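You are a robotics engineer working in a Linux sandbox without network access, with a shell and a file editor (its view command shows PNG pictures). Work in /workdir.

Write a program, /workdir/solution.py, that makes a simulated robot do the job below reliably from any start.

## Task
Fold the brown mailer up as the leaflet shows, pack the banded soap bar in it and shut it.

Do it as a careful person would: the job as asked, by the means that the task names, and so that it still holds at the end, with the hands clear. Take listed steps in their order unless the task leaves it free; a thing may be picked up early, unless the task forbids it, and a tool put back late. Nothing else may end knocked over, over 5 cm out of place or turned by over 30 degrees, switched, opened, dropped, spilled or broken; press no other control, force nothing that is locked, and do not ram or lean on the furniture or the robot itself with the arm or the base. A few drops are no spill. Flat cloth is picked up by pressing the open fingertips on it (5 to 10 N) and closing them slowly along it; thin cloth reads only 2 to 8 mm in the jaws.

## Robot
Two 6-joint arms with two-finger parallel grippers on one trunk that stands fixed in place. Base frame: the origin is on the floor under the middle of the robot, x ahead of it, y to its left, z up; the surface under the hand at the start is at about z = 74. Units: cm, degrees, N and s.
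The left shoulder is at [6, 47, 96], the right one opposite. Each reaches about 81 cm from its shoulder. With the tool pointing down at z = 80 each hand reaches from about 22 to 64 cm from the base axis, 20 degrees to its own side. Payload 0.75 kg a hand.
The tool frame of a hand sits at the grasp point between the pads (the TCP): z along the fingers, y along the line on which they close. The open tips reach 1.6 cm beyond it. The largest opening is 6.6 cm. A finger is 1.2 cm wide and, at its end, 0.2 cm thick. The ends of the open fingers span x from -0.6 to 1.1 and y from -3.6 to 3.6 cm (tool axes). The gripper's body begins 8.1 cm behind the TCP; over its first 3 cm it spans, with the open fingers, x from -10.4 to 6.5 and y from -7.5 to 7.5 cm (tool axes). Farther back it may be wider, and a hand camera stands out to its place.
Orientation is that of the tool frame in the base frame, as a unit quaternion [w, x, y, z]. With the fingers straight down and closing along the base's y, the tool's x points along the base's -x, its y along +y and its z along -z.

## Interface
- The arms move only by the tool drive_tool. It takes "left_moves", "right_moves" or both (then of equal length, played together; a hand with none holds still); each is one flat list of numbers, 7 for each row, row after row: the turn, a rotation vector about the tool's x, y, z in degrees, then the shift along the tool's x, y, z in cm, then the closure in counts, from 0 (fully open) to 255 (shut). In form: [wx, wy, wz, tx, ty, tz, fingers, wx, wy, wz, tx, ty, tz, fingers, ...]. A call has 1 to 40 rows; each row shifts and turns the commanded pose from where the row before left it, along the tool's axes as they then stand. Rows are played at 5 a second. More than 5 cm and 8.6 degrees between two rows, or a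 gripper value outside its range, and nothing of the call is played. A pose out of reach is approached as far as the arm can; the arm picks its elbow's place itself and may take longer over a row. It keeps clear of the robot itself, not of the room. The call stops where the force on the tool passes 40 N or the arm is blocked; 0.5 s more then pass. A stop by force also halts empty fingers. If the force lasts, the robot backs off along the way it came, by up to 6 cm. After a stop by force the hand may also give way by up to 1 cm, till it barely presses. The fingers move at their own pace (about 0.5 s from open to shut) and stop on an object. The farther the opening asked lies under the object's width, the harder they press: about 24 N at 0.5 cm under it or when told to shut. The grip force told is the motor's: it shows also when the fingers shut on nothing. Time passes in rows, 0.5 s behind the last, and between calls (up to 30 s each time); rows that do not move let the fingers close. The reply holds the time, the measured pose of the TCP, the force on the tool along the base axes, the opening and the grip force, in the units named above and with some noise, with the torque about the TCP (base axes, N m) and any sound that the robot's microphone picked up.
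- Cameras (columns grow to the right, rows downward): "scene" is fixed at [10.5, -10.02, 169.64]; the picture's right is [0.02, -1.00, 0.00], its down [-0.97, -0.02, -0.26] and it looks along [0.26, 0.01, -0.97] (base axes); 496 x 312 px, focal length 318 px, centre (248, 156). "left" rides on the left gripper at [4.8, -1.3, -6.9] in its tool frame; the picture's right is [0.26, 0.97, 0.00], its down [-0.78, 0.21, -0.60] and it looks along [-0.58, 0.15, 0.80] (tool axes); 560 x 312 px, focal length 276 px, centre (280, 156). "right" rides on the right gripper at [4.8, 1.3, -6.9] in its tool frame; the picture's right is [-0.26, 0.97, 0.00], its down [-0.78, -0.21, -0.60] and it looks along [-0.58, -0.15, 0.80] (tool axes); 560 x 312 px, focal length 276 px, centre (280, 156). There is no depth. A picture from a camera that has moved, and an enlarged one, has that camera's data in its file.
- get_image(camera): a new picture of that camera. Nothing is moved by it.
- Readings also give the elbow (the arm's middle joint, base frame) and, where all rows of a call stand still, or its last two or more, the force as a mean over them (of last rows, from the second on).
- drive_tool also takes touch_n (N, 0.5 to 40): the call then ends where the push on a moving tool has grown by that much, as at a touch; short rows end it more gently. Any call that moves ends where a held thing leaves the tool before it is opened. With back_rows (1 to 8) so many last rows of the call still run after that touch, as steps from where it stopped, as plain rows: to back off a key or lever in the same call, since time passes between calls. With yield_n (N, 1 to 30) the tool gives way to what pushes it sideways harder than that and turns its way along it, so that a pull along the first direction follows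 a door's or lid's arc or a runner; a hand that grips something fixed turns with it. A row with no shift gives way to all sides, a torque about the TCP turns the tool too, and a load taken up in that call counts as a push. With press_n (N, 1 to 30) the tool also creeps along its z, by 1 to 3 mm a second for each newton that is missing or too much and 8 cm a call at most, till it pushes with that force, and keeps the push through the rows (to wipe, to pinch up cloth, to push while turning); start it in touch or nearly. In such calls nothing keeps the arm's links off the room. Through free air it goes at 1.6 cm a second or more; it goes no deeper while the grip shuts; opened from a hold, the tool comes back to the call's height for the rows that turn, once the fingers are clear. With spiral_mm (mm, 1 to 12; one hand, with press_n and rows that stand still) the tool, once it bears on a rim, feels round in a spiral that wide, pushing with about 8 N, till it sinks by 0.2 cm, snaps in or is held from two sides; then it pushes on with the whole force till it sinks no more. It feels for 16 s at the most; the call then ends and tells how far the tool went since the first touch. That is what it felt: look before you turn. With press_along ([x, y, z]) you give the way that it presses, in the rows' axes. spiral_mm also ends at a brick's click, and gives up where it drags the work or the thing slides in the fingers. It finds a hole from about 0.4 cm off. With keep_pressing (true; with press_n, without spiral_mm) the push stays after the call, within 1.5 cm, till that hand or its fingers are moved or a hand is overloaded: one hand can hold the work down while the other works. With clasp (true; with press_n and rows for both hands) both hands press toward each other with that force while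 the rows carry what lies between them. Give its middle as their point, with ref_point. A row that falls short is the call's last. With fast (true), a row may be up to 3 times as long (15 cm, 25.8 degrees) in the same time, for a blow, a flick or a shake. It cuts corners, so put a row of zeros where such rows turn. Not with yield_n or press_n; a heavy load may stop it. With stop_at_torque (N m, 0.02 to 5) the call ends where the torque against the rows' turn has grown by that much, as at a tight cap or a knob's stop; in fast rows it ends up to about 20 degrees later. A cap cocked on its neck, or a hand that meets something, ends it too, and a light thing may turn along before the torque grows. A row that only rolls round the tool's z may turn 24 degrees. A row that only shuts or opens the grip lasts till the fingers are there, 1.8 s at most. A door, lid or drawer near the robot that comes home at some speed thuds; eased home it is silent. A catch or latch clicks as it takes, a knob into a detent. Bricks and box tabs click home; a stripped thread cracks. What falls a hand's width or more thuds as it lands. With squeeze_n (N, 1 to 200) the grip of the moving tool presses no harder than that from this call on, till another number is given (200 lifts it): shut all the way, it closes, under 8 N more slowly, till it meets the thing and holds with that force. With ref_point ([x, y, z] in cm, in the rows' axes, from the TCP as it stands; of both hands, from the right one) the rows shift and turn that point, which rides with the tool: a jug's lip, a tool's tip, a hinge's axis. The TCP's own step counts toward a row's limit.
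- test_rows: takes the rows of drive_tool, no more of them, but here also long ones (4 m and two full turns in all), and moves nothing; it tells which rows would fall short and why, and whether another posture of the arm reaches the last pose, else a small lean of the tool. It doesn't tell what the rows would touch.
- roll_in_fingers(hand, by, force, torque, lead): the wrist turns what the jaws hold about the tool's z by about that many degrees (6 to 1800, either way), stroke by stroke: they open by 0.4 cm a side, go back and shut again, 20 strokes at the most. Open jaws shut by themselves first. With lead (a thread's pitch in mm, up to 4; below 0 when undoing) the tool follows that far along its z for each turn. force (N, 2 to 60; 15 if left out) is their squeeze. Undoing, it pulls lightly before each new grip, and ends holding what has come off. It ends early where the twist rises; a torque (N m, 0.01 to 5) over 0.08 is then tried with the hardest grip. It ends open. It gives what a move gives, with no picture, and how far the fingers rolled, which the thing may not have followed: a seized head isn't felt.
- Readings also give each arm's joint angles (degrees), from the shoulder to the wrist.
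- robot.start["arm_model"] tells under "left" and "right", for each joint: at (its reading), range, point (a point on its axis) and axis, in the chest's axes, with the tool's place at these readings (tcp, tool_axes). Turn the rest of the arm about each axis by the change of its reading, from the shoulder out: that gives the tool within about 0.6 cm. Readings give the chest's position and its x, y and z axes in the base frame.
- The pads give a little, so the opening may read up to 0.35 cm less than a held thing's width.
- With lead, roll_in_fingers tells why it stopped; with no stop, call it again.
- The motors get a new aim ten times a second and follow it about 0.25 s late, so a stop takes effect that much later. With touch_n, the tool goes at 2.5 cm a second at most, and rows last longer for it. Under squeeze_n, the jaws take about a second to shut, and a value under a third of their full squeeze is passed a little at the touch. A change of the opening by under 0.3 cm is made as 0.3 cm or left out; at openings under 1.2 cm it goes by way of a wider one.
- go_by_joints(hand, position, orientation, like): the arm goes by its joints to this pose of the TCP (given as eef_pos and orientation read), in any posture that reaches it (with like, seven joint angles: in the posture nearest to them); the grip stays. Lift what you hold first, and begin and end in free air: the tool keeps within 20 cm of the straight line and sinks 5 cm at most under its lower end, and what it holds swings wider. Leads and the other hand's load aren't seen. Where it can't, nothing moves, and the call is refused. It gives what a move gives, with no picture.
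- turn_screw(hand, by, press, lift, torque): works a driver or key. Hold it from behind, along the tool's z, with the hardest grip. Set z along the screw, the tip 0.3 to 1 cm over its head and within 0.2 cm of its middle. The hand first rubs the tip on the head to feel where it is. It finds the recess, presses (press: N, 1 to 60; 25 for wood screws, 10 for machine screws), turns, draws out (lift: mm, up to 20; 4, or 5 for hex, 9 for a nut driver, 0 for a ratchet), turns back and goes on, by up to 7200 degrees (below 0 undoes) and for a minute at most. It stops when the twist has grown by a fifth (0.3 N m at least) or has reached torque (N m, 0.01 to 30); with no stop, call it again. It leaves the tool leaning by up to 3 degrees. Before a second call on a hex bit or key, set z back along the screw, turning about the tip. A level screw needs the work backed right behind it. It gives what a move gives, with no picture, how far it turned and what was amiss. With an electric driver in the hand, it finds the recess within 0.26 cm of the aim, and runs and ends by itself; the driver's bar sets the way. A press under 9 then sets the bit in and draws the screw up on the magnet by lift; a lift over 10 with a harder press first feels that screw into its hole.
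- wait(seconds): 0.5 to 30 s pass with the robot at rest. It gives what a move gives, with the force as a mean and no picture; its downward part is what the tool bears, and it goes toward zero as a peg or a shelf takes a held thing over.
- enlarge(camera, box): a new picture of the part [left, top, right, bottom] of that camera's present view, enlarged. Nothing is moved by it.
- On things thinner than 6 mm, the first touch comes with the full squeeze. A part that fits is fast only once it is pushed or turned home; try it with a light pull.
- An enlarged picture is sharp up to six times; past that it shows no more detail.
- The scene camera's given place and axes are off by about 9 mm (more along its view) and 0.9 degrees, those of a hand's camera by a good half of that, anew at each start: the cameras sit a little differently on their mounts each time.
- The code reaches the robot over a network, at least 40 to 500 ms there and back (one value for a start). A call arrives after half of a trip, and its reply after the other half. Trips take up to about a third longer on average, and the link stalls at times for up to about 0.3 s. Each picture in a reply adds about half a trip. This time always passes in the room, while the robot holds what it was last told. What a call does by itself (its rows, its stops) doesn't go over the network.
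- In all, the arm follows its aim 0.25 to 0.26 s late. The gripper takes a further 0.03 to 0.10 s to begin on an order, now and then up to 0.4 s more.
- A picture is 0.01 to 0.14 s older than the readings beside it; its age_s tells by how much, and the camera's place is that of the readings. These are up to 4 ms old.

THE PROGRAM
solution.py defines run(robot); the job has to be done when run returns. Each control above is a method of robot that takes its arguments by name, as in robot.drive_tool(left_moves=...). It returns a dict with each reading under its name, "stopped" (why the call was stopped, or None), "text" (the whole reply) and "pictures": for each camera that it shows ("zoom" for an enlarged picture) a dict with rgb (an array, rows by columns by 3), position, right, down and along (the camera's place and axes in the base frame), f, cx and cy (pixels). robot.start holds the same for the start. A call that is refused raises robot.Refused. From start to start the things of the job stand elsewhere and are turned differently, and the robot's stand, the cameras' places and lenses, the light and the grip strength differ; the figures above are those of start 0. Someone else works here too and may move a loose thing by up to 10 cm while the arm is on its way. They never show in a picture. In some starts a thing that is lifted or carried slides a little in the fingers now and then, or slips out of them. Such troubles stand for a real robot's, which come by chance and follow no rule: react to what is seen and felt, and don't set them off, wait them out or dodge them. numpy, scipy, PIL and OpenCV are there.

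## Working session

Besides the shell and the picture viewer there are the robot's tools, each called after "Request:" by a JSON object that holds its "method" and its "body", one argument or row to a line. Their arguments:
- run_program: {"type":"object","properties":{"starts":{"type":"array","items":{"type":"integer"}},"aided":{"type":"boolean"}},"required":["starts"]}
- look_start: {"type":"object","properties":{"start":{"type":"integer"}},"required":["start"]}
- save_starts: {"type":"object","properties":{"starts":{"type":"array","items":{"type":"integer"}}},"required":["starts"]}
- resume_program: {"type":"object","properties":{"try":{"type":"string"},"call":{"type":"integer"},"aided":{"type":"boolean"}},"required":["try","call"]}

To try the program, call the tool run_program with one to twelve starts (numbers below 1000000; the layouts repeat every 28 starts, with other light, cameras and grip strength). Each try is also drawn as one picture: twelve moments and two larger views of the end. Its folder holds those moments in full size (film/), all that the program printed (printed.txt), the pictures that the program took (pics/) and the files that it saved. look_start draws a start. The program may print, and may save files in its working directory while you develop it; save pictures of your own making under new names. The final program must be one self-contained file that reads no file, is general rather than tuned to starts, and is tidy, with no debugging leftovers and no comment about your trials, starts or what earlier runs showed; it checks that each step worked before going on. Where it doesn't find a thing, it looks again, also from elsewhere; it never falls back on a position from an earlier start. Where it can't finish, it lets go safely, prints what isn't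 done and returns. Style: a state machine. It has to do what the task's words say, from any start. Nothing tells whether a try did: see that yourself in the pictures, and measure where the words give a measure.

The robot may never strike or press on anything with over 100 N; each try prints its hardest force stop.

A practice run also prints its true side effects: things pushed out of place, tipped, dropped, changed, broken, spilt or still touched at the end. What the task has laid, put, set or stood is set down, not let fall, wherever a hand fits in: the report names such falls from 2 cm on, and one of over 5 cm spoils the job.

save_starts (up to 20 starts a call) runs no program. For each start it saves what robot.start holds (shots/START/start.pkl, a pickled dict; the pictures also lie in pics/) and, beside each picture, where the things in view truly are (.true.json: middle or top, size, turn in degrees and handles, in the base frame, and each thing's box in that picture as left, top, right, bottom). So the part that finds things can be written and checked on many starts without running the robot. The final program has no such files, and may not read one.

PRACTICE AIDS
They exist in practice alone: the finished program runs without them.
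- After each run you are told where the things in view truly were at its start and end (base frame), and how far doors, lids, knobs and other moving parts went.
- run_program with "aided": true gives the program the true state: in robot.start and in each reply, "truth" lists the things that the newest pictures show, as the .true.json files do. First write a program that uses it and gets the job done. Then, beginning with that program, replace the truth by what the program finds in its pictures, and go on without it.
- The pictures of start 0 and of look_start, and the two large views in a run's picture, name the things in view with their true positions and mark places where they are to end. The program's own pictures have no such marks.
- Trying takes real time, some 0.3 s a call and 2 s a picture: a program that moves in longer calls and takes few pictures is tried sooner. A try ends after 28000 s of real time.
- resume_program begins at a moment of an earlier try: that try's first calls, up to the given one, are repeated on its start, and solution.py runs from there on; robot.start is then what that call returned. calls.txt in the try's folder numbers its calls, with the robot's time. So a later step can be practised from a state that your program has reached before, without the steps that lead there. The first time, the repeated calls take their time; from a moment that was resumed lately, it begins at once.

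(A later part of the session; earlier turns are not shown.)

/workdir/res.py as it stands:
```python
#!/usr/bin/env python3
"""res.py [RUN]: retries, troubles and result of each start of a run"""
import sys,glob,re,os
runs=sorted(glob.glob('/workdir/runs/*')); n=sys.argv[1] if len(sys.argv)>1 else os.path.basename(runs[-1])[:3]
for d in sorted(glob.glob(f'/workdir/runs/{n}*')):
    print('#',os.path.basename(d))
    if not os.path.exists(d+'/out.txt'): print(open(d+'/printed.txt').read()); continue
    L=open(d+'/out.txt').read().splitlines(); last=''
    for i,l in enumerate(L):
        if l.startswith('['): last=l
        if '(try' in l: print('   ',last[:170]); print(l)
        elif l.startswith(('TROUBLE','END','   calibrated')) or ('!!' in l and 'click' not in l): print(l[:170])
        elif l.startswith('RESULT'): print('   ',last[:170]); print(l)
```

Request:
{"method": "run_program", "body": {
  "starts": [1,7,4,3,2,5,6,8],
  "aided": true
}}

```text
start 1: the program ran to its end; ended at 1387 s after 690 calls; force stops 0; side effects: none; picture: runs/097_start1/film.png
truly, at the start (base frame, cm): brown mailer middle [34.5, -7.9, 74.1], turned -114.0 degrees; banded soap bar middle [37.9, -27.6, 75.5], turned -24.0 degrees; brown mailer inside top [34.9, -8.1, 74.3], turned -114.0 degrees; guest soap middle [38.8, -37.0, 76.7], turned -88.0 degrees; guest soap middle [44.8, -37.0, 76.7], turned -93.0 degrees; brown mailer front wall middle [27.3, -4.8, 74.1], turned to 0.0 degrees (shut 90.0, open 0.0); brown mailer left front ear middle [31.7, 5.0, 74.1], turned to -0.0 degrees (shut 90.0, open 0.0); guest soap middle [32.8, -37.0, 76.7], turned -92.0 degrees; brown mailer left outer wall middle [39.1, 2.7, 74.1], turned to -0.0 degrees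 (shut 90.0, open 0.0); brown mailer left wall top middle [40.4, 5.5, 74.1], turned to -0.0 degrees (shut 90.0, open 0.0); guest soap middle [26.8, -37.0, 76.7], turned -87.0 degrees; washcloth middle [34.1, -57.7, 76.0], its own corners [[35.4, -57.5, 74.5], [42.8, -65.9, 74.5], [22.0, -57.0, 74.5], [34.5, -43.8, 74.6]], 40% lying open; brown mailer left inner wall middle [41.6, 8.3, 74.1], turned to -0.0 degrees (shut 90.0, open 0.0); brown mailer right front ear middle [23.1, -14.7, 74.1], turned to -0.0 degrees (shut 90.0, open 0.0); brown mailer back wall middle [41.7, -11.1, 74.1], turned to -0.0 degrees (shut 90.0, open 0.0); brown mailer left back ear middle [45.9, -1.2, 74.1], turned to 0.0 degrees (shut 90.0, open 0.0)
truly, at the end (base frame, cm): guest soap middle [32.8, -37.0, 76.7], turned -92.0 degrees; guest soap middle [26.8, -37.0, 76.7], turned -87.0 degrees; guest soap middle [38.8, -37.0, 76.7], turned -88.0 degrees; guest soap middle [44.8, -37.0, 76.7], turned -93.0 degrees; brown mailer right wall top middle [34.6, -9.8, 79.7], turned to 80.9 degrees (shut 90.0, open 0.0); brown mailer right outer wall middle [34.6, -10.2, 76.9], turned to 89.6 degrees (shut 90.0, open 0.0); brown mailer right inner wall middle [34.6, -9.5, 77.1], turned to 98.2 degrees (shut 90.0, open 0.0); brown mailer right lid wing middle [34.6, -8.9, 77.4], turned to 94.4 degrees (shut 90.0, open 0.0); brown mailer left wall top middle [32.8, 7.1, 79.6], turned to 94.7 degrees (shut 90.0, open 0.0); brown mailer left outer wall middle [32.8, 7.4, 76.9], turned to 89.5 degrees (shut 90.0, open 0.0); brown mailer left inner wall middle [32.8, 6.7, 76.9], turned to 84.5 degrees (shut 90.0, open 0.0); brown mailer lid middle [33.7, -1.4, 79.4], turned to 91.5 degrees (shut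 90.0, open 0.0); brown mailer front wall middle [28.5, -1.9, 76.9], turned to 89.3 degrees (shut 90.0, open 0.0); brown mailer tuck flap middle [28.8, -1.9, 76.8], turned to 88.1 degrees (shut 90.0, open 0.0); brown mailer back wall middle [38.8, -0.8, 76.9], turned to 91.2 degrees (shut 90.0, open 0.0); washcloth middle [34.1, -57.7, 76.0], its own corners [[35.4, -57.5, 74.5], [42.8, -65.9, 74.5], [22.0, -57.0, 74.5], [34.5, -43.8, 74.6]], 40% lying open
truly, parts that move: brown mailer front wall turns from 90 (shut) to 0 (open) degrees: 0 at the start, 0 to 138.9 on the way, 89.3 at the end; brown mailer left front ear turns from 90 (shut) to 0 (open) degrees: -0 at the start, -8.6 to 151.2 on the way, 89.4 at the end; brown mailer left outer wall turns from 90 (shut) to 0 (open) degrees: -0 at the start, -0 to 90.5 on the way, 89.5 at the end; brown mailer left wall top turns from 90 (shut) to 0 (open) degrees: -0 at the start, -0 to 98 on the way, 94.7 at the end; brown mailer left inner wall turns from 90 (shut) to 0 (open) degrees: -0 at the start, -0 to 110.4 on the way, 84.5 at the end; brown mailer right front ear turns from 90 (shut) to 0 (open) degrees: -0 at the start, -8.6 to 153.5 on the way, 89.4 at the end; brown mailer back wall turns from 90 (shut) to 0 (open) degrees: -0 at the start, -0 to 149.6 on the way, 91.2 at the end; brown mailer left back ear turns from 90 (shut) to 0 (open) degrees: 0 at the start, -33.8 to 135.1 on the way, 89.4 at the end

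start 7: the program ran to its end; ended at 848 s after 402 calls; force stops 1, the hardest at 40 N; side effects: none; picture: runs/097_start7/film.png
truly, at the start (base frame, cm): brown mailer middle [26.8, -5.1, 74.1], turned -92.0 degrees; banded soap bar middle [35.8, -32.7, 75.5], turned 170.0 degrees; brown mailer inside top [27.2, -5.1, 74.3], turned -92.0 degrees; brown mailer left outer wall middle [27.1, 6.5, 74.1], turned to -0.0 degrees (shut 90.0, open 0.0); brown mailer back wall middle [34.7, -5.3, 74.1], turned to -0.0 degrees (shut 90.0, open 0.0); brown mailer left back ear middle [34.9, 5.4, 74.1], turned to 0.0 degrees (shut 90.0, open 0.0); brown mailer left wall top middle [27.2, 9.6, 74.1], turned to -0.0 degrees (shut 90.0, open 0.0); brown mailer front wall middle [19.0, -4.9, 74.1], turned to -0.0 degrees (shut 90.0, open 0.0); brown mailer left front ear middle [19.4, 5.9, 74.1], turned to -0.0 degrees (shut 90.0, open 0.0); brown mailer left inner wall middle [27.3, 12.6, 74.1], turned to -0.0 degrees (shut 90.0, open 0.0); brown mailer lid middle [42.5, -5.5, 74.1], turned to -0.0 degrees (shut 90.0, open 0.0); brown mailer left lid wing middle [42.8, 4.2, 74.1], turned to 0.0 degrees (shut 90.0, open 0.0); brown mailer right outer wall middle [26.5, -16.7, 74.1], turned to -0.0 degrees (shut 90.0, open 0.0); brown mailer right back ear middle [34.3, -16.0, 74.1], turned to 0.0 degrees (shut 90.0, open 0.0); guest soap middle [44.8, -42.0, 76.7], turned -93.0 degrees; guest soap middle [38.8, -42.0, 76.7], turned -88.0 degrees
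truly, at the end (base frame, cm): brown mailer middle [34.8, -4.8, 74.1], turned -79.0 degrees; banded soap bar middle [35.8, -32.7, 75.5], turned 170.0 degrees; brown mailer inside top [35.2, -4.7, 74.3], turned -79.0 degrees; brown mailer right lid wing middle [44.4, -12.8, 84.3], turned to -0.3 degrees (shut 90.0, open 0.0); brown mailer left lid wing middle [40.7, 6.2, 84.3], turned to -1.4 degrees (shut 90.0, open 0.0); brown mailer right front ear middle [29.4, -16.8, 75.1], turned to 0.0 degrees (shut 90.0, open 0.0); brown mailer tuck flap middle [43.9, -3.0, 91.5], turned to 1.1 degrees (shut 90.0, open 0.0); brown mailer left inner wall middle [31.3, 12.5, 74.2], turned to -0.0 degrees (shut 90.0, open 0.0); brown mailer left wall top middle [31.9, 9.6, 74.2], turned to 0.2 degrees (shut 90.0, open 0.0); brown mailer right outer wall middle [37.0, -16.2, 74.1], turned to -0.0 degrees (shut 90.0, open 0.0); brown mailer right wall top middle [37.6, -19.2, 74.2], turned to 0.8 degrees (shut 90.0, open 0.0); brown mailer lid middle [42.5, -3.3, 84.3], turned to 6.0 degrees (shut 90.0, open 0.0); brown mailer right inner wall middle [38.2, -22.2, 74.2], turned to -0.0 degrees (shut 90.0, open 0.0); brown mailer front wall middle [27.2, -6.3, 75.1], turned to 21.3 degrees (shut 90.0, open 0.0); brown mailer left back ear middle [36.8, 4.5, 77.3], turned to 83.4 degrees (shut 90.0, open 0.0); brown mailer left outer wall middle [32.5, 6.6, 74.2], turned to 0.0 degrees (shut 90.0, open 0.0)
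truly, parts that move: brown mailer left outer wall turns from 90 (shut) to 0 (open) degrees: -0 at the start, -0 to 1.4 on the way, 0 at the end; brown mailer back wall turns from 90 (shut) to 0 (open) degrees: -0 at the start, -0 to 153.3 on the way, 72.1 at the end; brown mailer left back ear turns from 90 (shut) to 0 (open) degrees: 0 at the start, -47.5 to 144.3 on the way, 83.4 at the end; brown mailer left wall top turns from 90 (shut) to 0 (open) degrees: -0 at the start, -0 to 0.2 on the way, 0.2 at the end; brown mailer front wall turns from 90 (shut) to 0 (open) degrees: -0 at the start, -0 to 137.9 on the way, 21.3 at the end; brown mailer left front ear turns from 90 (shut) to 0 (open) degrees: -0 at the start, -6.6 to 0.1 on the way, -0 at the end; brown mailer left inner wall turns from 90 (shut) to 0 (open) degrees: -0 at the start, -0 to 0.1 on the way, -0 at the end; brown mailer lid turns from 90 (shut) to 0 (open) degrees: -0 at the start, -0 to 19.9 on the way, 6 at the end
fold the left ears in: something is in the hand's way
fold the left ears in: stopped in row 3 (right hand): the force on the tool passed its limit at 40 N (the readings are from after the stop); the commanded pose is now the measured one

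start 4: the program ran to its end; ended at 1542 s after 832 calls; force stops 0; side effects: none; picture: runs/097_start4/film.png
truly, at the start (base frame, cm): brown mailer middle [33.5, -5.4, 74.1], turned -75.0 degrees; banded soap bar middle [48.6, -24.6, 75.5], turned 178.0 degrees; brown mailer inside top [33.9, -5.3, 74.3], turned -75.0 degrees; guest soap middle [44.8, -37.0, 76.7], turned -93.0 degrees; guest soap middle [38.8, -37.0, 76.7], turned -88.0 degrees; guest soap middle [32.8, -37.0, 76.7], turned -92.0 degrees; brown mailer right inner wall middle [38.2, -22.4, 74.1], turned to -0.0 degrees (shut 90.0, open 0.0); brown mailer right wall top middle [37.4, -19.5, 74.1], turned to -0.0 degrees (shut 90.0, open 0.0); brown mailer right outer wall middle [36.6, -16.5, 74.1], turned to -0.0 degrees (shut 90.0, open 0.0); brown mailer right back ear middle [43.9, -13.6, 74.1], turned to 0.0 degrees (shut 90.0, open 0.0); brown mailer left outer wall middle [30.4, 5.8, 74.1], turned to -0.0 degrees (shut 90.0, open 0.0); brown mailer right front ear middle [28.9, -17.8, 74.1], turned to -0.0 degrees (shut 90.0, open 0.0); brown mailer left front ear middle [23.2, 2.9, 74.1], turned to -0.0 degrees (shut 90.0, open 0.0); brown mailer left wall top middle [29.6, 8.8, 74.1], turned to -0.0 degrees (shut 90.0, open 0.0); brown mailer left inner wall middle [28.8, 11.7, 74.1], turned to -0.0 degrees (shut 90.0, open 0.0); brown mailer front wall middle [25.9, -7.5, 74.1], turned to 0.0 degrees (shut 90.0, open 0.0)
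truly, at the end (base frame, cm): guest soap middle [32.8, -37.0, 76.7], turned -92.0 degrees; guest soap middle [26.8, -37.0, 76.7], turned -87.0 degrees; guest soap middle [38.8, -37.0, 76.7], turned -88.0 degrees; guest soap middle [44.8, -37.0, 76.7], turned -93.0 degrees; brown mailer right wall top middle [32.2, -10.8, 79.7], turned to 80.5 degrees (shut 90.0, open 0.0); brown mailer right outer wall middle [32.2, -11.1, 76.9], turned to 89.6 degrees (shut 90.0, open 0.0); brown mailer right inner wall middle [32.2, -10.4, 77.1], turned to 98.6 degrees (shut 90.0, open 0.0); brown mailer right lid wing middle [32.3, -9.8, 77.4], turned to 94.5 degrees (shut 90.0, open 0.0); brown mailer left wall top middle [32.3, 6.2, 79.6], turned to 94.9 degrees (shut 90.0, open 0.0); brown mailer left outer wall middle [32.3, 6.6, 76.9], turned to 89.5 degrees (shut 90.0, open 0.0); brown mailer left inner wall middle [32.3, 5.8, 76.9], turned to 84.3 degrees (shut 90.0, open 0.0); brown mailer lid middle [32.3, -2.3, 79.4], turned to 91.4 degrees (shut 90.0, open 0.0); washcloth middle [34.1, -57.7, 76.0], its own corners [[35.4, -57.5, 74.5], [42.8, -65.9, 74.5], [22.0, -57.0, 74.5], [34.5, -43.8, 74.6]], 40% lying open; brown mailer tuck flap middle [27.3, -2.3, 76.8], turned to 88.2 degrees (shut 90.0, open 0.0); brown mailer front wall middle [27.0, -2.3, 76.9], turned to 89.2 degrees (shut 90.0, open 0.0); brown mailer back wall middle [37.3, -2.3, 76.9], turned to 91.3 degrees (shut 90.0, open 0.0)
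truly, parts that move: brown mailer right inner wall turns from 90 (shut) to 0 (open) degrees: -0 at the start, -0.8 to 111.3 on the way, 98.6 at the end; brown mailer right wall top turns from 90 (shut) to 0 (open) degrees: -0 at the start, -1.1 to 98.3 on the way, 80.5 at the end; brown mailer right outer wall turns from 90 (shut) to 0 (open) degrees: -0 at the start, -1.7 to 90.5 on the way, 89.6 at the end; brown mailer right back ear turns from 90 (shut) to 0 (open) degrees: 0 at the start, -34.3 to 129.8 on the way, 89.5 at the end; brown mailer left outer wall turns from 90 (shut) to 0 (open) degrees: -0 at the start, -0 to 90.5 on the way, 89.5 at the end; brown mailer right front ear turns from 90 (shut) to 0 (open) degrees: -0 at the start, -8.2 to 151 on the way, 89.4 at the end; brown mailer left front ear turns from 90 (shut) to 0 (open) degrees: -0 at the start, -8.2 to 149.6 on the way, 89.4 at the end; brown mailer left wall top turns from 90 (shut) to 0 (open) degrees: -0 at the start, -0 to 98.2 on the way, 94.9 at the end
find the flat mailer: the views of the blank do not agree
roll the right wall in: the right wall is not between the fingers

start 3: the program ran to its end; ended at 1351 s after 696 calls; force stops 0; side effects: none; picture: runs/097_start3/film.png
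truly, at the start (base frame, cm): brown mailer middle [32.3, 0.9, 74.1], turned -122.0 degrees; banded soap bar middle [32.6, -26.7, 75.5], turned -7.0 degrees; brown mailer inside top [32.6, 0.7, 74.3], turned -122.0 degrees; brown mailer left front ear middle [31.4, 14.1, 74.1], turned to -0.0 degrees (shut 90.0, open 0.0); brown mailer left outer wall middle [38.4, 10.7, 74.1], turned to -0.0 degrees (shut 90.0, open 0.0); brown mailer left wall top middle [40.1, 13.3, 74.1], turned to -0.0 degrees (shut 90.0, open 0.0); brown mailer left inner wall middle [41.7, 15.9, 74.1], turned to -0.0 degrees (shut 90.0, open 0.0); brown mailer front wall middle [25.6, 5.1, 74.1], turned to 0.0 degrees (shut 90.0, open 0.0); brown mailer left back ear middle [44.5, 5.9, 74.1], turned to 0.0 degrees (shut 90.0, open 0.0); brown mailer back wall middle [39.0, -3.3, 74.1], turned to -0.0 degrees (shut 90.0, open 0.0); brown mailer left lid wing middle [50.7, 0.8, 74.1], turned to 0.0 degrees (shut 90.0, open 0.0); brown mailer right front ear middle [20.0, -4.1, 74.1], turned to -0.0 degrees (shut 90.0, open 0.0); brown mailer right outer wall middle [26.1, -8.9, 74.1], turned to -0.0 degrees (shut 90.0, open 0.0); brown mailer lid middle [45.5, -7.4, 74.1], turned to -0.0 degrees (shut 90.0, open 0.0); brown mailer right back ear middle [33.2, -12.3, 74.1], turned to 0.0 degrees (shut 90.0, open 0.0); brown mailer right inner wall middle [22.9, -14.1, 74.1], turned to -0.0 degrees (shut 90.0, open 0.0)
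truly, at the end (base frame, cm): guest soap middle [32.8, -37.0, 76.7], turned -92.0 degrees; guest soap middle [26.8, -37.0, 76.7], turned -87.0 degrees; guest soap middle [38.8, -37.0, 76.7], turned -88.0 degrees; guest soap middle [44.8, -37.0, 76.7], turned -93.0 degrees; brown mailer right wall top middle [32.6, -10.7, 79.7], turned to 81.5 degrees (shut 90.0, open 0.0); brown mailer right outer wall middle [32.7, -11.0, 76.9], turned to 89.5 degrees (shut 90.0, open 0.0); brown mailer right inner wall middle [32.6, -10.3, 77.1], turned to 97.7 degrees (shut 90.0, open 0.0); brown mailer left wall top middle [32.2, 6.3, 79.6], turned to 94.7 degrees (shut 90.0, open 0.0); brown mailer left outer wall middle [32.2, 6.7, 76.9], turned to 89.5 degrees (shut 90.0, open 0.0); brown mailer left inner wall middle [32.2, 5.9, 76.9], turned to 84.5 degrees (shut 90.0, open 0.0); brown mailer lid middle [32.5, -2.2, 79.4], turned to 91.5 degrees (shut 90.0, open 0.0); brown mailer front wall middle [27.3, -2.3, 76.9], turned to 89.3 degrees (shut 90.0, open 0.0); brown mailer tuck flap middle [27.6, -2.3, 76.8], turned to 88.1 degrees (shut 90.0, open 0.0); washcloth middle [34.1, -57.7, 76.0], its own corners [[35.4, -57.5, 74.5], [42.8, -65.9, 74.5], [22.0, -57.0, 74.5], [34.5, -43.8, 74.6]], 40% lying open; brown mailer back wall middle [37.5, -2.1, 76.9], turned to 91.2 degrees (shut 90.0, open 0.0)
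truly, parts that move: brown mailer left front ear turns from 90 (shut) to 0 (open) degrees: -0 at the start, -8.1 to 148.3 on the way, 89.4 at the end; brown mailer left outer wall turns from 90 (shut) to 0 (open) degrees: -0 at the start, -0.1 to 90.5 on the way, 89.5 at the end; brown mailer left wall top turns from 90 (shut) to 0 (open) degrees: -0 at the start, -0 to 98.5 on the way, 94.7 at the end; brown mailer left inner wall turns from 90 (shut) to 0 (open) degrees: -0 at the start, -0 to 110.4 on the way, 84.5 at the end; brown mailer front wall turns from 90 (shut) to 0 (open) degrees: 0 at the start, 0 to 138.6 on the way, 89.3 at the end; brown mailer left back ear turns from 90 (shut) to 0 (open) degrees: 0 at the start, -34.5 to 142.2 on the way, 89.4 at the end; brown mailer back wall turns from 90 (shut) to 0 (open) degrees: -0 at the start, -0 to 149.9 on the way, 91.2 at the end; brown mailer left lid wing turns from 90 (shut) to 0 (open) degrees: 0 at the start, 0 to 163 on the way, 92.6 at the end

start 2: the program ran to its end; ended at 1407 s after 715 calls; force stops 0; side effects: none; picture: runs/097_start2/film.png
truly, at the start (base frame, cm): brown mailer middle [31.6, -8.0, 74.1], turned -67.0 degrees; banded soap bar middle [47.4, -29.0, 75.5], turned 5.0 degrees; brown mailer inside top [32.0, -7.9, 74.3], turned -67.0 degrees; guest soap middle [32.8, -37.0, 76.7], turned -92.0 degrees; guest soap middle [38.8, -37.0, 76.7], turned -88.0 degrees; guest soap middle [26.8, -37.0, 76.7], turned -87.0 degrees; guest soap middle [44.8, -37.0, 76.7], turned -93.0 degrees; brown mailer right inner wall middle [38.6, -24.3, 74.1], turned to -0.0 degrees (shut 90.0, open 0.0); brown mailer right wall top middle [37.5, -21.5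, 74.1], turned to -0.0 degrees (shut 90.0, open 0.0); brown mailer right front ear middle [28.8, -21.0, 74.1], turned to -0.0 degrees (shut 90.0, open 0.0); brown mailer right outer wall middle [36.2, -18.7, 74.1], turned to -0.0 degrees (shut 90.0, open 0.0); brown mailer left outer wall middle [27.0, 2.6, 74.1], turned to -0.0 degrees (shut 90.0, open 0.0); brown mailer left wall top middle [25.8, 5.4, 74.1], turned to -0.0 degrees (shut 90.0, open 0.0); brown mailer left front ear middle [20.2, -1.3, 74.1], turned to -0.0 degrees (shut 90.0, open 0.0); brown mailer left back ear middle [34.5, 4.9, 74.1], turned to 0.0 degrees (shut 90.0, open 0.0); brown mailer left inner wall middle [24.6, 8.2, 74.1], turned to -0.0 degrees (shut 90.0, open 0.0)
truly, at the end (base frame, cm): brown mailer middle [37.3, -4.7, 74.1], turned -109.0 degrees; banded soap bar middle [36.3, -5.0, 75.8], turned 74.0 degrees; brown mailer inside top [37.7, -4.9, 74.3], turned -109.0 degrees; brown mailer right lid wing middle [37.0, -12.9, 84.2], turned to 86.6 degrees (shut 90.0, open 0.0); brown mailer tuck flap middle [38.3, -5.1, 90.1], turned to 61.8 degrees (shut 90.0, open 0.0); brown mailer right wall top middle [34.6, -12.8, 79.7], turned to 81.2 degrees (shut 90.0, open 0.0); brown mailer right outer wall middle [34.5, -13.1, 76.9], turned to 89.5 degrees (shut 90.0, open 0.0); brown mailer right inner wall middle [34.7, -12.5, 77.1], turned to 97.9 degrees (shut 90.0, open 0.0); brown mailer lid middle [41.3, -6.1, 84.6], turned to 11.6 degrees (shut 90.0, open 0.0); brown mailer front wall middle [32.4, -3.1, 76.9], turned to 89.5 degrees (shut 90.0, open 0.0); brown mailer left lid wing middle [42.0, 1.9, 84.2], turned to 86.7 degrees (shut 90.0, open 0.0); brown mailer left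 wall top middle [40.0, 3.3, 79.6], turned to 94.1 degrees (shut 90.0, open 0.0); brown mailer left front ear middle [37.2, 4.3, 76.8], turned to 89.4 degrees (shut 90.0, open 0.0); guest soap middle [26.8, -37.0, 76.7], turned -87.0 degrees; guest soap middle [32.8, -37.0, 76.7], turned -92.0 degrees; brown mailer back wall middle [42.2, -6.4, 76.9], turned to 89.4 degrees (shut 90.0, open 0.0)
truly, parts that move: brown mailer right inner wall turns from 90 (shut) to 0 (open) degrees: -0 at the start, -0.8 to 110.8 on the way, 97.9 at the end; brown mailer right wall top turns from 90 (shut) to 0 (open) degrees: -0 at the start, -0 to 98.1 on the way, 81.2 at the end; brown mailer right front ear turns from 90 (shut) to 0 (open) degrees: -0 at the start, -8.3 to 150.2 on the way, 89.4 at the end; brown mailer right outer wall turns from 90 (shut) to 0 (open) degrees: -0 at the start, -0.1 to 90 on the way, 89.5 at the end; brown mailer left outer wall turns from 90 (shut) to 0 (open) degrees: -0 at the start, -0 to 90.5 on the way, 89.5 at the end; brown mailer left wall top turns from 90 (shut) to 0 (open) degrees: -0 at the start, -0 to 98.1 on the way, 94.1 at the end; brown mailer left front ear turns from 90 (shut) to 0 (open) degrees: -0 at the start, -8.3 to 149.4 on the way, 89.4 at the end; brown mailer left back ear turns from 90 (shut) to 0 (open) degrees: 0 at the start, -32.9 to 139.2 on the way, 89.4 at the end
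shut the lid: the mailer has been moved
shut the lid: the mailer has been moved
shut the lid: the mailer has been moved
shut the lid: the mailer has been moved

start 5: the program ran to its end; ended at 1696 s after 831 calls; force stops 0; side effects: none; picture: runs/097_start5/film.png
truly, at the start (base frame, cm): brown mailer middle [32.4, -4.2, 74.1], turned -85.0 degrees; banded soap bar middle [46.8, -27.5, 75.5], turned 14.0 degrees; brown mailer inside top [32.8, -4.1, 74.3], turned -85.0 degrees; brown mailer left outer wall middle [31.4, 7.4, 74.1], turned to -0.0 degrees (shut 90.0, open 0.0); brown mailer left wall top middle [31.1, 10.5, 74.1], turned to -0.0 degrees (shut 90.0, open 0.0); brown mailer left back ear middle [39.2, 7.2, 74.1], turned to 0.0 degrees (shut 90.0, open 0.0); brown mailer left inner wall middle [30.8, 13.5, 74.1], turned to -0.0 degrees (shut 90.0, open 0.0); brown mailer left front ear middle [23.7, 5.9, 74.1], turned to -0.0 degrees (shut 90.0, open 0.0); guest soap middle [44.8, -37.0, 76.7], turned -93.0 degrees; brown mailer back wall middle [40.3, -3.5, 74.1], turned to -0.0 degrees (shut 90.0, open 0.0); guest soap middle [38.8, -37.0, 76.7], turned -88.0 degrees; brown mailer left lid wing middle [47.2, 6.8, 74.1], turned to 0.0 degrees (shut 90.0, open 0.0); brown mailer front wall middle [24.5, -4.8, 74.1], turned to 0.0 degrees (shut 90.0, open 0.0); guest soap middle [32.8, -37.0, 76.7], turned -92.0 degrees; brown mailer lid middle [48.0, -2.8, 74.1], turned to -0.0 degrees (shut 90.0, open 0.0); brown mailer right inner wall middle [33.9, -21.8, 74.1], turned to -0.0 degrees (shut 90.0, open 0.0)
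truly, at the end (base frame, cm): brown mailer middle [31.7, -1.8, 74.1], turned -89.0 degrees; guest soap middle [32.8, -37.0, 76.7], turned -92.0 degrees; guest soap middle [26.8, -37.0, 76.7], turned -87.0 degrees; guest soap middle [38.8, -37.0, 76.7], turned -88.0 degrees; guest soap middle [44.8, -37.0, 76.7], turned -93.0 degrees; brown mailer right wall top middle [31.9, -10.3, 79.7], turned to 80.0 degrees (shut 90.0, open 0.0); brown mailer right outer wall middle [31.9, -10.7, 76.9], turned to 89.6 degrees (shut 90.0, open 0.0); brown mailer right inner wall middle [31.8, -9.9, 77.1], turned to 99.2 degrees (shut 90.0, open 0.0); brown mailer left wall top middle [31.5, 6.7, 79.6], turned to 94.8 degrees (shut 90.0, open 0.0); brown mailer left outer wall middle [31.5, 7.0, 76.9], turned to 89.5 degrees (shut 90.0, open 0.0); brown mailer left inner wall middle [31.5, 6.3, 76.9], turned to 84.4 degrees (shut 90.0, open 0.0); brown mailer lid middle [31.7, -1.8, 79.4], turned to 91.3 degrees (shut 90.0, open 0.0); brown mailer tuck flap middle [26.8, -1.9, 76.8], turned to 88.2 degrees (shut 90.0, open 0.0); brown mailer front wall middle [26.5, -1.9, 76.9], turned to 89.1 degrees (shut 90.0, open 0.0); brown mailer back wall middle [36.7, -1.7, 76.9], turned to 91.3 degrees (shut 90.0, open 0.0); washcloth middle [34.1, -57.7, 76.0], its own corners [[35.4, -57.5, 74.5], [42.9, -65.9, 74.5], [22.1, -57.0, 74.5], [34.6, -43.8, 74.6]], 40% lying open
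truly, parts that move: brown mailer left outer wall turns from 90 (shut) to 0 (open) degrees: -0 at the start, -0 to 90.5 on the way, 89.5 at the end; brown mailer left wall top turns from 90 (shut) to 0 (open) degrees: -0 at the start, -0 to 98.3 on the way, 94.8 at the end; brown mailer left back ear turns from 90 (shut) to 0 (open) degrees: 0 at the start, -38.7 to 141 on the way, 89.4 at the end; brown mailer left inner wall turns from 90 (shut) to 0 (open) degrees: -0 at the start, -0 to 110.3 on the way, 84.4 at the end; brown mailer left front ear turns from 90 (shut) to 0 (open) degrees: -0 at the start, -8.4 to 148.7 on the way, 89.4 at the end; brown mailer back wall turns from 90 (shut) to 0 (open) degrees: -0 at the start, -0 to 150.9 on the way, 91.3 at the end; brown mailer left lid wing turns from 90 (shut) to 0 (open) degrees: 0 at the start, -0.4 to 168.7 on the way, 95 at the end; brown mailer front wall turns from 90 (shut) to 0 (open) degrees: 0 at the start, 0 to 138.7 on the way, 89.1 at the end
find the flat mailer: the views of the blank do not agree

start 6: the program ran to its end; ended at 1592 s after 785 calls; force stops 0; side effects: none; picture: runs/097_start6/film.png
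truly, at the start (base frame, cm): brown mailer middle [36.9, -3.6, 74.1], turned -101.0 degrees; banded soap bar middle [39.4, -32.4, 75.5], turned 11.0 degrees; brown mailer inside top [37.2, -3.7, 74.3], turned -101.0 degrees; brown mailer left front ear middle [31.4, 8.4, 74.1], turned to -0.0 degrees (shut 90.0, open 0.0); brown mailer left outer wall middle [39.1, 7.8, 74.1], turned to -0.0 degrees (shut 90.0, open 0.0); guest soap middle [38.8, -42.0, 76.7], turned -88.0 degrees; guest soap middle [32.8, -42.0, 76.7], turned -92.0 degrees; brown mailer left wall top middle [39.7, 10.8, 74.1], turned to -0.0 degrees (shut 90.0, open 0.0); brown mailer left inner wall middle [40.3, 13.7, 74.1], turned to -0.0 degrees (shut 90.0, open 0.0); guest soap middle [44.8, -42.0, 76.7], turned -93.0 degrees; brown mailer front wall middle [29.1, -2.1, 74.1], turned to 0.0 degrees (shut 90.0, open 0.0); guest soap middle [26.8, -42.0, 76.7], turned -87.0 degrees; brown mailer left back ear middle [46.6, 5.4, 74.1], turned to 0.0 degrees (shut 90.0, open 0.0); brown mailer right inner wall middle [33.4, -21.0, 74.1], turned to -0.0 degrees (shut 90.0, open 0.0); brown mailer back wall middle [44.6, -5.2, 74.1], turned to -0.0 degrees (shut 90.0, open 0.0); brown mailer right wall top middle [34.0, -18.0, 74.1], turned to -0.0 degrees (shut 90.0, open 0.0)
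truly, at the end (base frame, cm): guest soap middle [32.8, -42.0, 76.7], turned -92.0 degrees; guest soap middle [26.8, -42.0, 76.7], turned -87.0 degrees; brown mailer right wall top middle [32.2, -15.3, 79.7], turned to 80.1 degrees (shut 90.0, open 0.0); guest soap middle [38.8, -42.0, 76.7], turned -88.0 degrees; brown mailer right outer wall middle [32.2, -15.6, 76.9], turned to 89.6 degrees (shut 90.0, open 0.0); brown mailer right inner wall middle [32.2, -14.9, 77.1], turned to 99.1 degrees (shut 90.0, open 0.0); brown mailer right lid wing middle [32.2, -14.3, 77.4], turned to 94.0 degrees (shut 90.0, open 0.0); guest soap middle [44.8, -42.0, 76.7], turned -93.0 degrees; brown mailer lid middle [32.2, -6.8, 79.4], turned to 91.5 degrees (shut 90.0, open 0.0); brown mailer tuck flap middle [27.2, -6.8, 76.8], turned to 88.1 degrees (shut 90.0, open 0.0); brown mailer front wall middle [26.9, -6.8, 76.9], turned to 89.3 degrees (shut 90.0, open 0.0); brown mailer back wall middle [37.2, -6.8, 76.9], turned to 91.2 degrees (shut 90.0, open 0.0); brown mailer left wall top middle [32.1, 1.7, 79.6], turned to 94.6 degrees (shut 90.0, open 0.0); brown mailer left outer wall middle [32.1, 2.1, 76.9], turned to 89.5 degrees (shut 90.0, open 0.0); brown mailer left inner wall middle [32.1, 1.4, 76.9], turned to 84.7 degrees (shut 90.0, open 0.0); washcloth middle [34.1, -62.7, 76.0], its own corners [[35.4, -62.5, 74.5], [42.8, -70.9, 74.5], [22.0, -62.0, 74.5], [34.5, -48.8, 74.6]], 40% lying open
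truly, parts that move: brown mailer left front ear turns from 90 (shut) to 0 (open) degrees: -0 at the start, -10.8 to 149 on the way, 89.4 at the end; brown mailer left outer wall turns from 90 (shut) to 0 (open) degrees: -0 at the start, -0 to 90.5 on the way, 89.5 at the end; brown mailer left wall top turns from 90 (shut) to 0 (open) degrees: -0 at the start, -0 to 98.4 on the way, 94.6 at the end; brown mailer left inner wall turns from 90 (shut) to 0 (open) degrees: -0 at the start, -0 to 110.1 on the way, 84.7 at the end; brown mailer front wall turns from 90 (shut) to 0 (open) degrees: 0 at the start, 0 to 139.9 on the way, 89.3 at the end; brown mailer left back ear turns from 90 (shut) to 0 (open) degrees: 0 at the start, -48.8 to 139.5 on the way, 89.4 at the end; brown mailer right inner wall turns from 90 (shut) to 0 (open) degrees: -0 at the start, -0 to 111.2 on the way, 99.1 at the end; brown mailer back wall turns from 90 (shut) to 0 (open) degrees: -0 at the start, -0 to 153.6 on the way, 91.2 at the end
find the flat mailer: the views of the blank do not agree

start 8: the program ran to its end; ended at 1395 s after 728 calls; force stops 1, the hardest at 40 N; side effects: none; picture: runs/097_start8/film.png
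truly, at the start (base frame, cm): brown mailer middle [34.1, -1.8, 74.1], turned -106.0 degrees; banded soap bar middle [29.1, -28.4, 75.5], turned 2.0 degrees; brown mailer inside top [34.5, -1.9, 74.3], turned -106.0 degrees; guest soap middle [38.8, -37.0, 76.7], turned -88.0 degrees; guest soap middle [44.8, -37.0, 76.7], turned -93.0 degrees; guest soap middle [32.8, -37.0, 76.7], turned -92.0 degrees; brown mailer left outer wall middle [37.3, 9.3, 74.1], turned to -0.0 degrees (shut 90.0, open 0.0); brown mailer left front ear middle [29.6, 10.7, 74.1], turned to -0.0 degrees (shut 90.0, open 0.0); brown mailer left wall top middle [38.2, 12.3, 74.1], turned to -0.0 degrees (shut 90.0, open 0.0); guest soap middle [26.8, -37.0, 76.7], turned -87.0 degrees; brown mailer left inner wall middle [39.0, 15.1, 74.1], turned to -0.0 degrees (shut 90.0, open 0.0); brown mailer front wall middle [26.5, 0.4, 74.1], turned to 0.0 degrees (shut 90.0, open 0.0); brown mailer left back ear middle [44.5, 6.3, 74.1], turned to 0.0 degrees (shut 90.0, open 0.0); brown mailer back wall middle [41.7, -4.1, 74.1], turned to -0.0 degrees (shut 90.0, open 0.0); brown mailer left lid wing middle [51.9, 3.0, 74.1], turned to 0.0 degrees (shut 90.0, open 0.0); brown mailer right lid wing middle [46.4, -15.5, 74.1], turned to 0.0 degrees (shut 90.0, open 0.0)
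truly, at the end (base frame, cm): guest soap middle [32.8, -37.0, 76.7], turned -92.0 degrees; guest soap middle [26.8, -37.0, 76.7], turned -87.0 degrees; guest soap middle [38.8, -37.0, 76.7], turned -88.0 degrees; guest soap middle [44.8, -37.0, 76.7], turned -93.0 degrees; brown mailer right wall top middle [33.0, -10.6, 79.7], turned to 81.9 degrees (shut 90.0, open 0.0); brown mailer right outer wall middle [33.0, -10.9, 76.9], turned to 89.5 degrees (shut 90.0, open 0.0); brown mailer right inner wall middle [33.0, -10.2, 77.1], turned to 97.2 degrees (shut 90.0, open 0.0); brown mailer right lid wing middle [33.0, -9.6, 77.4], turned to 93.4 degrees (shut 90.0, open 0.0); brown mailer left wall top middle [32.6, 6.5, 79.6], turned to 94.8 degrees (shut 90.0, open 0.0); brown mailer left outer wall middle [32.6, 6.8, 76.9], turned to 89.5 degrees (shut 90.0, open 0.0); brown mailer left inner wall middle [32.6, 6.1, 76.9], turned to 84.4 degrees (shut 90.0, open 0.0); brown mailer lid middle [32.8, -2.0, 79.4], turned to 91.3 degrees (shut 90.0, open 0.0); brown mailer tuck flap middle [27.9, -2.2, 76.8], turned to 88.2 degrees (shut 90.0, open 0.0); brown mailer front wall middle [27.6, -2.2, 76.9], turned to 89.1 degrees (shut 90.0, open 0.0); brown mailer back wall middle [37.9, -1.9, 76.9], turned to 91.3 degrees (shut 90.0, open 0.0); washcloth middle [34.1, -57.7, 76.0], its own corners [[35.4, -57.5, 74.5], [42.8, -65.9, 74.5], [22.0, -57.0, 74.5], [34.5, -43.8, 74.6]], 40% lying open
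truly, parts that move: brown mailer left outer wall turns from 90 (shut) to 0 (open) degrees: -0 at the start, -0 to 90.5 on the way, 89.5 at the end; brown mailer left front ear turns from 90 (shut) to 0 (open) degrees: -0 at the start, -7.1 to 148.7 on the way, 89.4 at the end; brown mailer left wall top turns from 90 (shut) to 0 (open) degrees: -0 at the start, -0 to 97.8 on the way, 94.8 at the end; brown mailer left inner wall turns from 90 (shut) to 0 (open) degrees: -0 at the start, -0 to 110.3 on the way, 84.4 at the end; brown mailer front wall turns from 90 (shut) to 0 (open) degrees: 0 at the start, 0 to 138.1 on the way, 89.1 at the end; brown mailer left back ear turns from 90 (shut) to 0 (open) degrees: 0 at the start, -33 to 139.4 on the way, 89.5 at the end; brown mailer back wall turns from 90 (shut) to 0 (open) degrees: -0 at the start, -0 to 149.5 on the way, 91.3 at the end; brown mailer left lid wing turns from 90 (shut) to 0 (open) degrees: 0 at the start, -0.6 to 162.5 on the way, 93.9 at the end
roll the left wall in: stopped in row 4 (left hand): the force on the tool passed its limit at 40 N (the readings are from after the stop); the commanded pose is now the measured one
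```

```bash
cd /workdir && ./res.py 097 | cut -c1-190
```

```text
# 097_start1
   calibrated [ 34.36  -8.06 -23.94] 0.15 [-0.06  0.04 -0.39  1.18  0.32  0.  ] [ 0.19 -0.14  0.32 -1.47  0.35 -4.31]
    [7] look 234s [36.5  1.  14.2] fit 0.99 front=16 | off [ 0.2 -0.1 -0.9]  
== 1 lift the front wall (try 1)
   !! 1356.4 {'stopped': 'stopped in row 10 (right hand): the held thing left the tool; the commanded pose is now the measured one', 'stopped in row 10 (right hand)': 'th
   !! 1357.2 {'stopped': 'stopped (right hand): the held thing left the tool; the commanded pose is now the measured one', 'stopped (right hand)': 'the held thing left th
    [59] look 1383s [33.6 -1.8  5.4] fit 0.83 back=89 front=89 Lw=94 lid=91 Rw=99 tuck=90 | off [ 0.  -0.2 -0.6]  Lt-14
RESULT 19 1387s
# 097_start2
   calibrated [31.65 -8.49 23.1 ] 0.07 [-0.1   0.12 -0.51  1.74 -0.77 -1.61] [-0.06  0.15  0.02 -1.86  1.09  2.41]
    [32] look 766s [ 35.9   1.6 -13. ] fit 0.86 back=89 front=89 lid=3 Rbe=75 Rfe=98 Ro=17 | off [ 0.2  0.1 -0.1]  Rfe+12 Ro+12 Rt-30
== 9 raise the right wall (try 1)
TROUBLE shut the lid the mailer has been moved
    [57] look 1294s [ 33.1  -3.5 -13. ] fit 0.91 back=89 front=89 Lw=92 lid=13 Rw=97 tuck=53 | off [ 0.1  0.  -0.1]  tuck-12 Lt-13 Li+14
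== 18 shut the lid (try 1)
TROUBLE shut the lid the mailer has been moved
    [59] look 1333s [ 34.5  -4.4 -18.5] fit 0.92 back=89 front=89 Lw=89 lid=12 Rw=97 tuck=61 | off [ 0.  -0.  -0.6]  Lw+7 Lt-13
== 18 shut the lid (try 2)
TROUBLE shut the lid the mailer has been moved
    [61] look 1369s [ 35.7  -5.1 -25.3] fit 0.93 back=89 front=89 Lw=73 lid=13 Rw=97 tuck=94 | off [ 0.  -0.  -0.4]  tuck+32 Lw-13 Lt-13
== 18 shut the lid (try 3)
TROUBLE shut the lid the mailer has been moved
    [63] look 1403s [ 37.4  -5.2 -18.7] fit 0.91 back=89 front=89 Lw=73 lid=12 Rw=90 tuck=107 | off [ 0.1 -0.   0.2]  tuck+46 Lw-14 Lt-13
RESULT 18 1407s
# 097_start3
   calibrated [ 32.14   1.15 -31.42] 0.06 [-0.15 -0.08  0.1  -1.23  1.56  0.73] [-0.19 -0.29  0.07  2.07 -0.78  0.74]
    [6] look 200s [36.5  1.2 11.2] fit 0.98 front=16 | off [ 0.2  0.  -0.4]  
== 1 lift the front wall (try 1)
   !! 707.2 {'stopped': 'stopped in row 4 (left hand): the held thing left the tool; the commanded pose is now the measured one', 'stopped in row 4 (left hand)': 'the hel
   !! 1320.2 {'stopped': 'stopped in row 8 (right hand): the held thing left the tool; the commanded pose is now the measured one', 'stopped in row 8 (right hand)': 'the 
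    [59] look 1347s [32.4 -1.9  1.6] fit 0.81 back=89 front=89 Lw=100 lid=91 Rw=97 tuck=90 | off [ 0.1  0.  -0. ]  Lt-14
RESULT 19 1351s
# 097_start4
   calibrated [33.49 -4.58 16.77] 0.39 [ 0.85 -0.02  0.06 -3.06 -2.39 -0.57] [-0.44 -0.74  0.    5.81  1.16 -1.18]
TROUBLE find the flat mailer the views of the blank do not agree
    
== 0 find the flat mailer (try 1)
   calibrated [33.8  -4.55 16.23] 0.06 [ 0.65 -0.09 -0.25 -3.04 -2.52 -1.29] [-0.6  -0.15 -0.8   5.95  1.25 -1.03]
    [6] look 278s [37.1  0.4 17. ] fit 0.98  | off [ 0.1 -0.  -0.2]  
== 1 lift the front wall (try 1)
    [11] look 361s [37.3  0.8 17.7] fit 0.99  | off [ 0.1 -0.1 -0.6]  
== 1 lift the front wall (try 2)
   !! 938.3 {'stopped': 'stopped in row 4 (left hand): the held thing left the tool; the commanded pose is now the measured one', 'stopped in row 4 (left hand)': 'the hel
TROUBLE roll the right wall in the right wall is not between the fingers
    [46] look 1067s [ 35.4   6.6 -16.1] fit 0.86 back=89 front=89 lid=4 Rbe=77 Rfe=94 Ri=5 Ro=49 Rt=5 | off [ 0.2 -0.  -0.3]  
== 10 roll the right wall in (try 1)
    [72] look 1539s [32.6 -1.5  0.4] fit 0.82 back=89 front=89 Lw=94 lid=91 Rw=97 tuck=90 | off [ 0.2 -0.  -0.8]  Lt-14
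RESULT 19 1542s
# 097_start5
   calibrated [33.7  -4.27  4.36] 0.41 [-1.31 -0.9   0.4   3.62 -1.83  2.66] [-0.72  0.12 -0.08  0.88 -3.67  1.05]
TROUBLE find the flat mailer the views of the blank do not agree
    
== 0 find the flat mailer (try 1)
   calibrated [33.42 -4.35  4.85] 0.06 [-0.93 -0.25 -0.46  3.84 -1.56  3.08] [-0.39 -0.05 -0.15  0.89 -3.66  1.07]
    [6] look 317s [36.9  0.5 15. ] fit 0.99  | off [ 0.1 -0.   0.2]  
== 1 lift the front wall (try 1)
    [11] look 428s [37.7  0.6 17.8] fit 0.99  | off [ 0.1 -0.1 -0.1]  
== 1 lift the front wall (try 2)
    [67] look 1692s [32.8 -2.   0.9] fit 0.82 back=89 front=89 Lw=98 lid=103 Rw=100 tuck=90 | off [ 0.1 -0.1  0.1]  Lt-14 Rw+5
RESULT 19 1696s
# 097_start6
   calibrated [ 36.78  -3.22 -11.09] 0.49 [ 0.35  0.09 -0.21 -1.62 -1.1  -1.63] [-0.74 -0.77  0.12  2.61  2.63  0.66]
TROUBLE find the flat mailer the views of the blank do not agree
    
== 0 find the flat mailer (try 1)
   calibrated [ 36.69  -3.14 -11.46] 0.09 [ 0.37  0.09 -0.31 -1.63 -1.09 -1.78] [-0.53 -0.21 -0.45  3.07  2.83  0.84]
    [7] look 353s [36.7 -2.6 14.1] fit 0.98 front=15 | off [ 0.1 -0.   0.6]  
== 1 lift the front wall (try 1)
   !! 937.4 {'stopped': 'stopped in row 4 (left hand): the held thing left the tool; the commanded pose is now the measured one', 'stopped in row 4 (left hand)': 'the hel
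   !! 1559.8 {'stopped': 'stopped in row 9 (right hand): the held thing left the tool; the commanded pose is now the measured one', 'stopped in row 9 (right hand)': 'the 
    [62] look 1588s [32.1 -6.3  0.1] fit 0.88 back=89 front=89 Lw=97 lid=90 Rw=97 tuck=90 | off [0.2 0.  0.5]  
RESULT 19 1592s
# 097_start7
   calibrated [26.5  -5.32 -1.78] 0.05 [-0.46 -0.08  0.03  1.26  2.28  1.03] [ 0.02 -0.17  0.44 -0.57 -0.73 -2.35]
    [6] look 226s [35.6 -3.7 13.8] fit 0.97  | off [-0.1 -0.1 -0.4]  
== 1 lift the front wall (try 1)
    [21] look 636s [35.3 -4.4 12.1] fit 0.97 back=82 front=41 Lbe=87 lid=8 Rbe=-24 | off [ 0.  -0.1 -0.1]  
== 5 fold the left ears in (try 1)
    [23] look 701s [35.3 -4.5 11.8] fit 0.98 back=82 front=23 Lbe=88 lid=8 Rbe=-23 | off [ 0.  -0.1 -0.4]  
== 5 fold the left ears in (try 2)
TROUBLE fold the left ears in something is in the hand's way
    [25] look 754s [33.3 -4.8 10.6] fit 0.97 back=75 front=20 Lbe=87 lid=7 Rbe=-23 | off [-0.1 -0.1 -0.7]  
== 5 fold the left ears in (try 3)
   !! 825.5 {'stopped': 'stopped in row 3 (right hand): the force on the tool passed its limit at 40 N (the readings are from after the stop); the commanded pose is now t
TROUBLE fold the left ears in stopped in row 3 (right hand): the force on the tool passed its limit at 40 N (the readings are from after the stop); the commanded pose is 
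    [28] look 843s [34.4 -5.1 11. ] fit 0.98 back=71 front=21 Lbe=86 lid=7 Rbe=-18 | off [-0.1 -0.1 -0.2]  
RESULT 5 848s
# 097_start8
   calibrated [ 34.09  -1.94 -16.64] 0.07 [-0.38 -0.13 -0.55  2.63 -0.19 -1.65] [-0.37 -0.47  0.37  1.09 -0.19  0.12]
    [6] look 197s [37.4  1.1 14.3] fit 0.96  | off [ 0.1  0.1 -0.1]  
== 1 lift the front wall (try 1)
TROUBLE roll the left wall in stopped in row 4 (left hand): the force on the tool passed its limit at 40 N (the readings are from after the stop); the commanded pose is n
    [62] look 1391s [32.9 -1.9  1.1] fit 0.86 back=89 front=89 Lw=96 lid=103 Rw=99 tuck=90 | off [0.1 0.2 0.7]  Lt-14 Rw+5
RESULT 19 1395s
```

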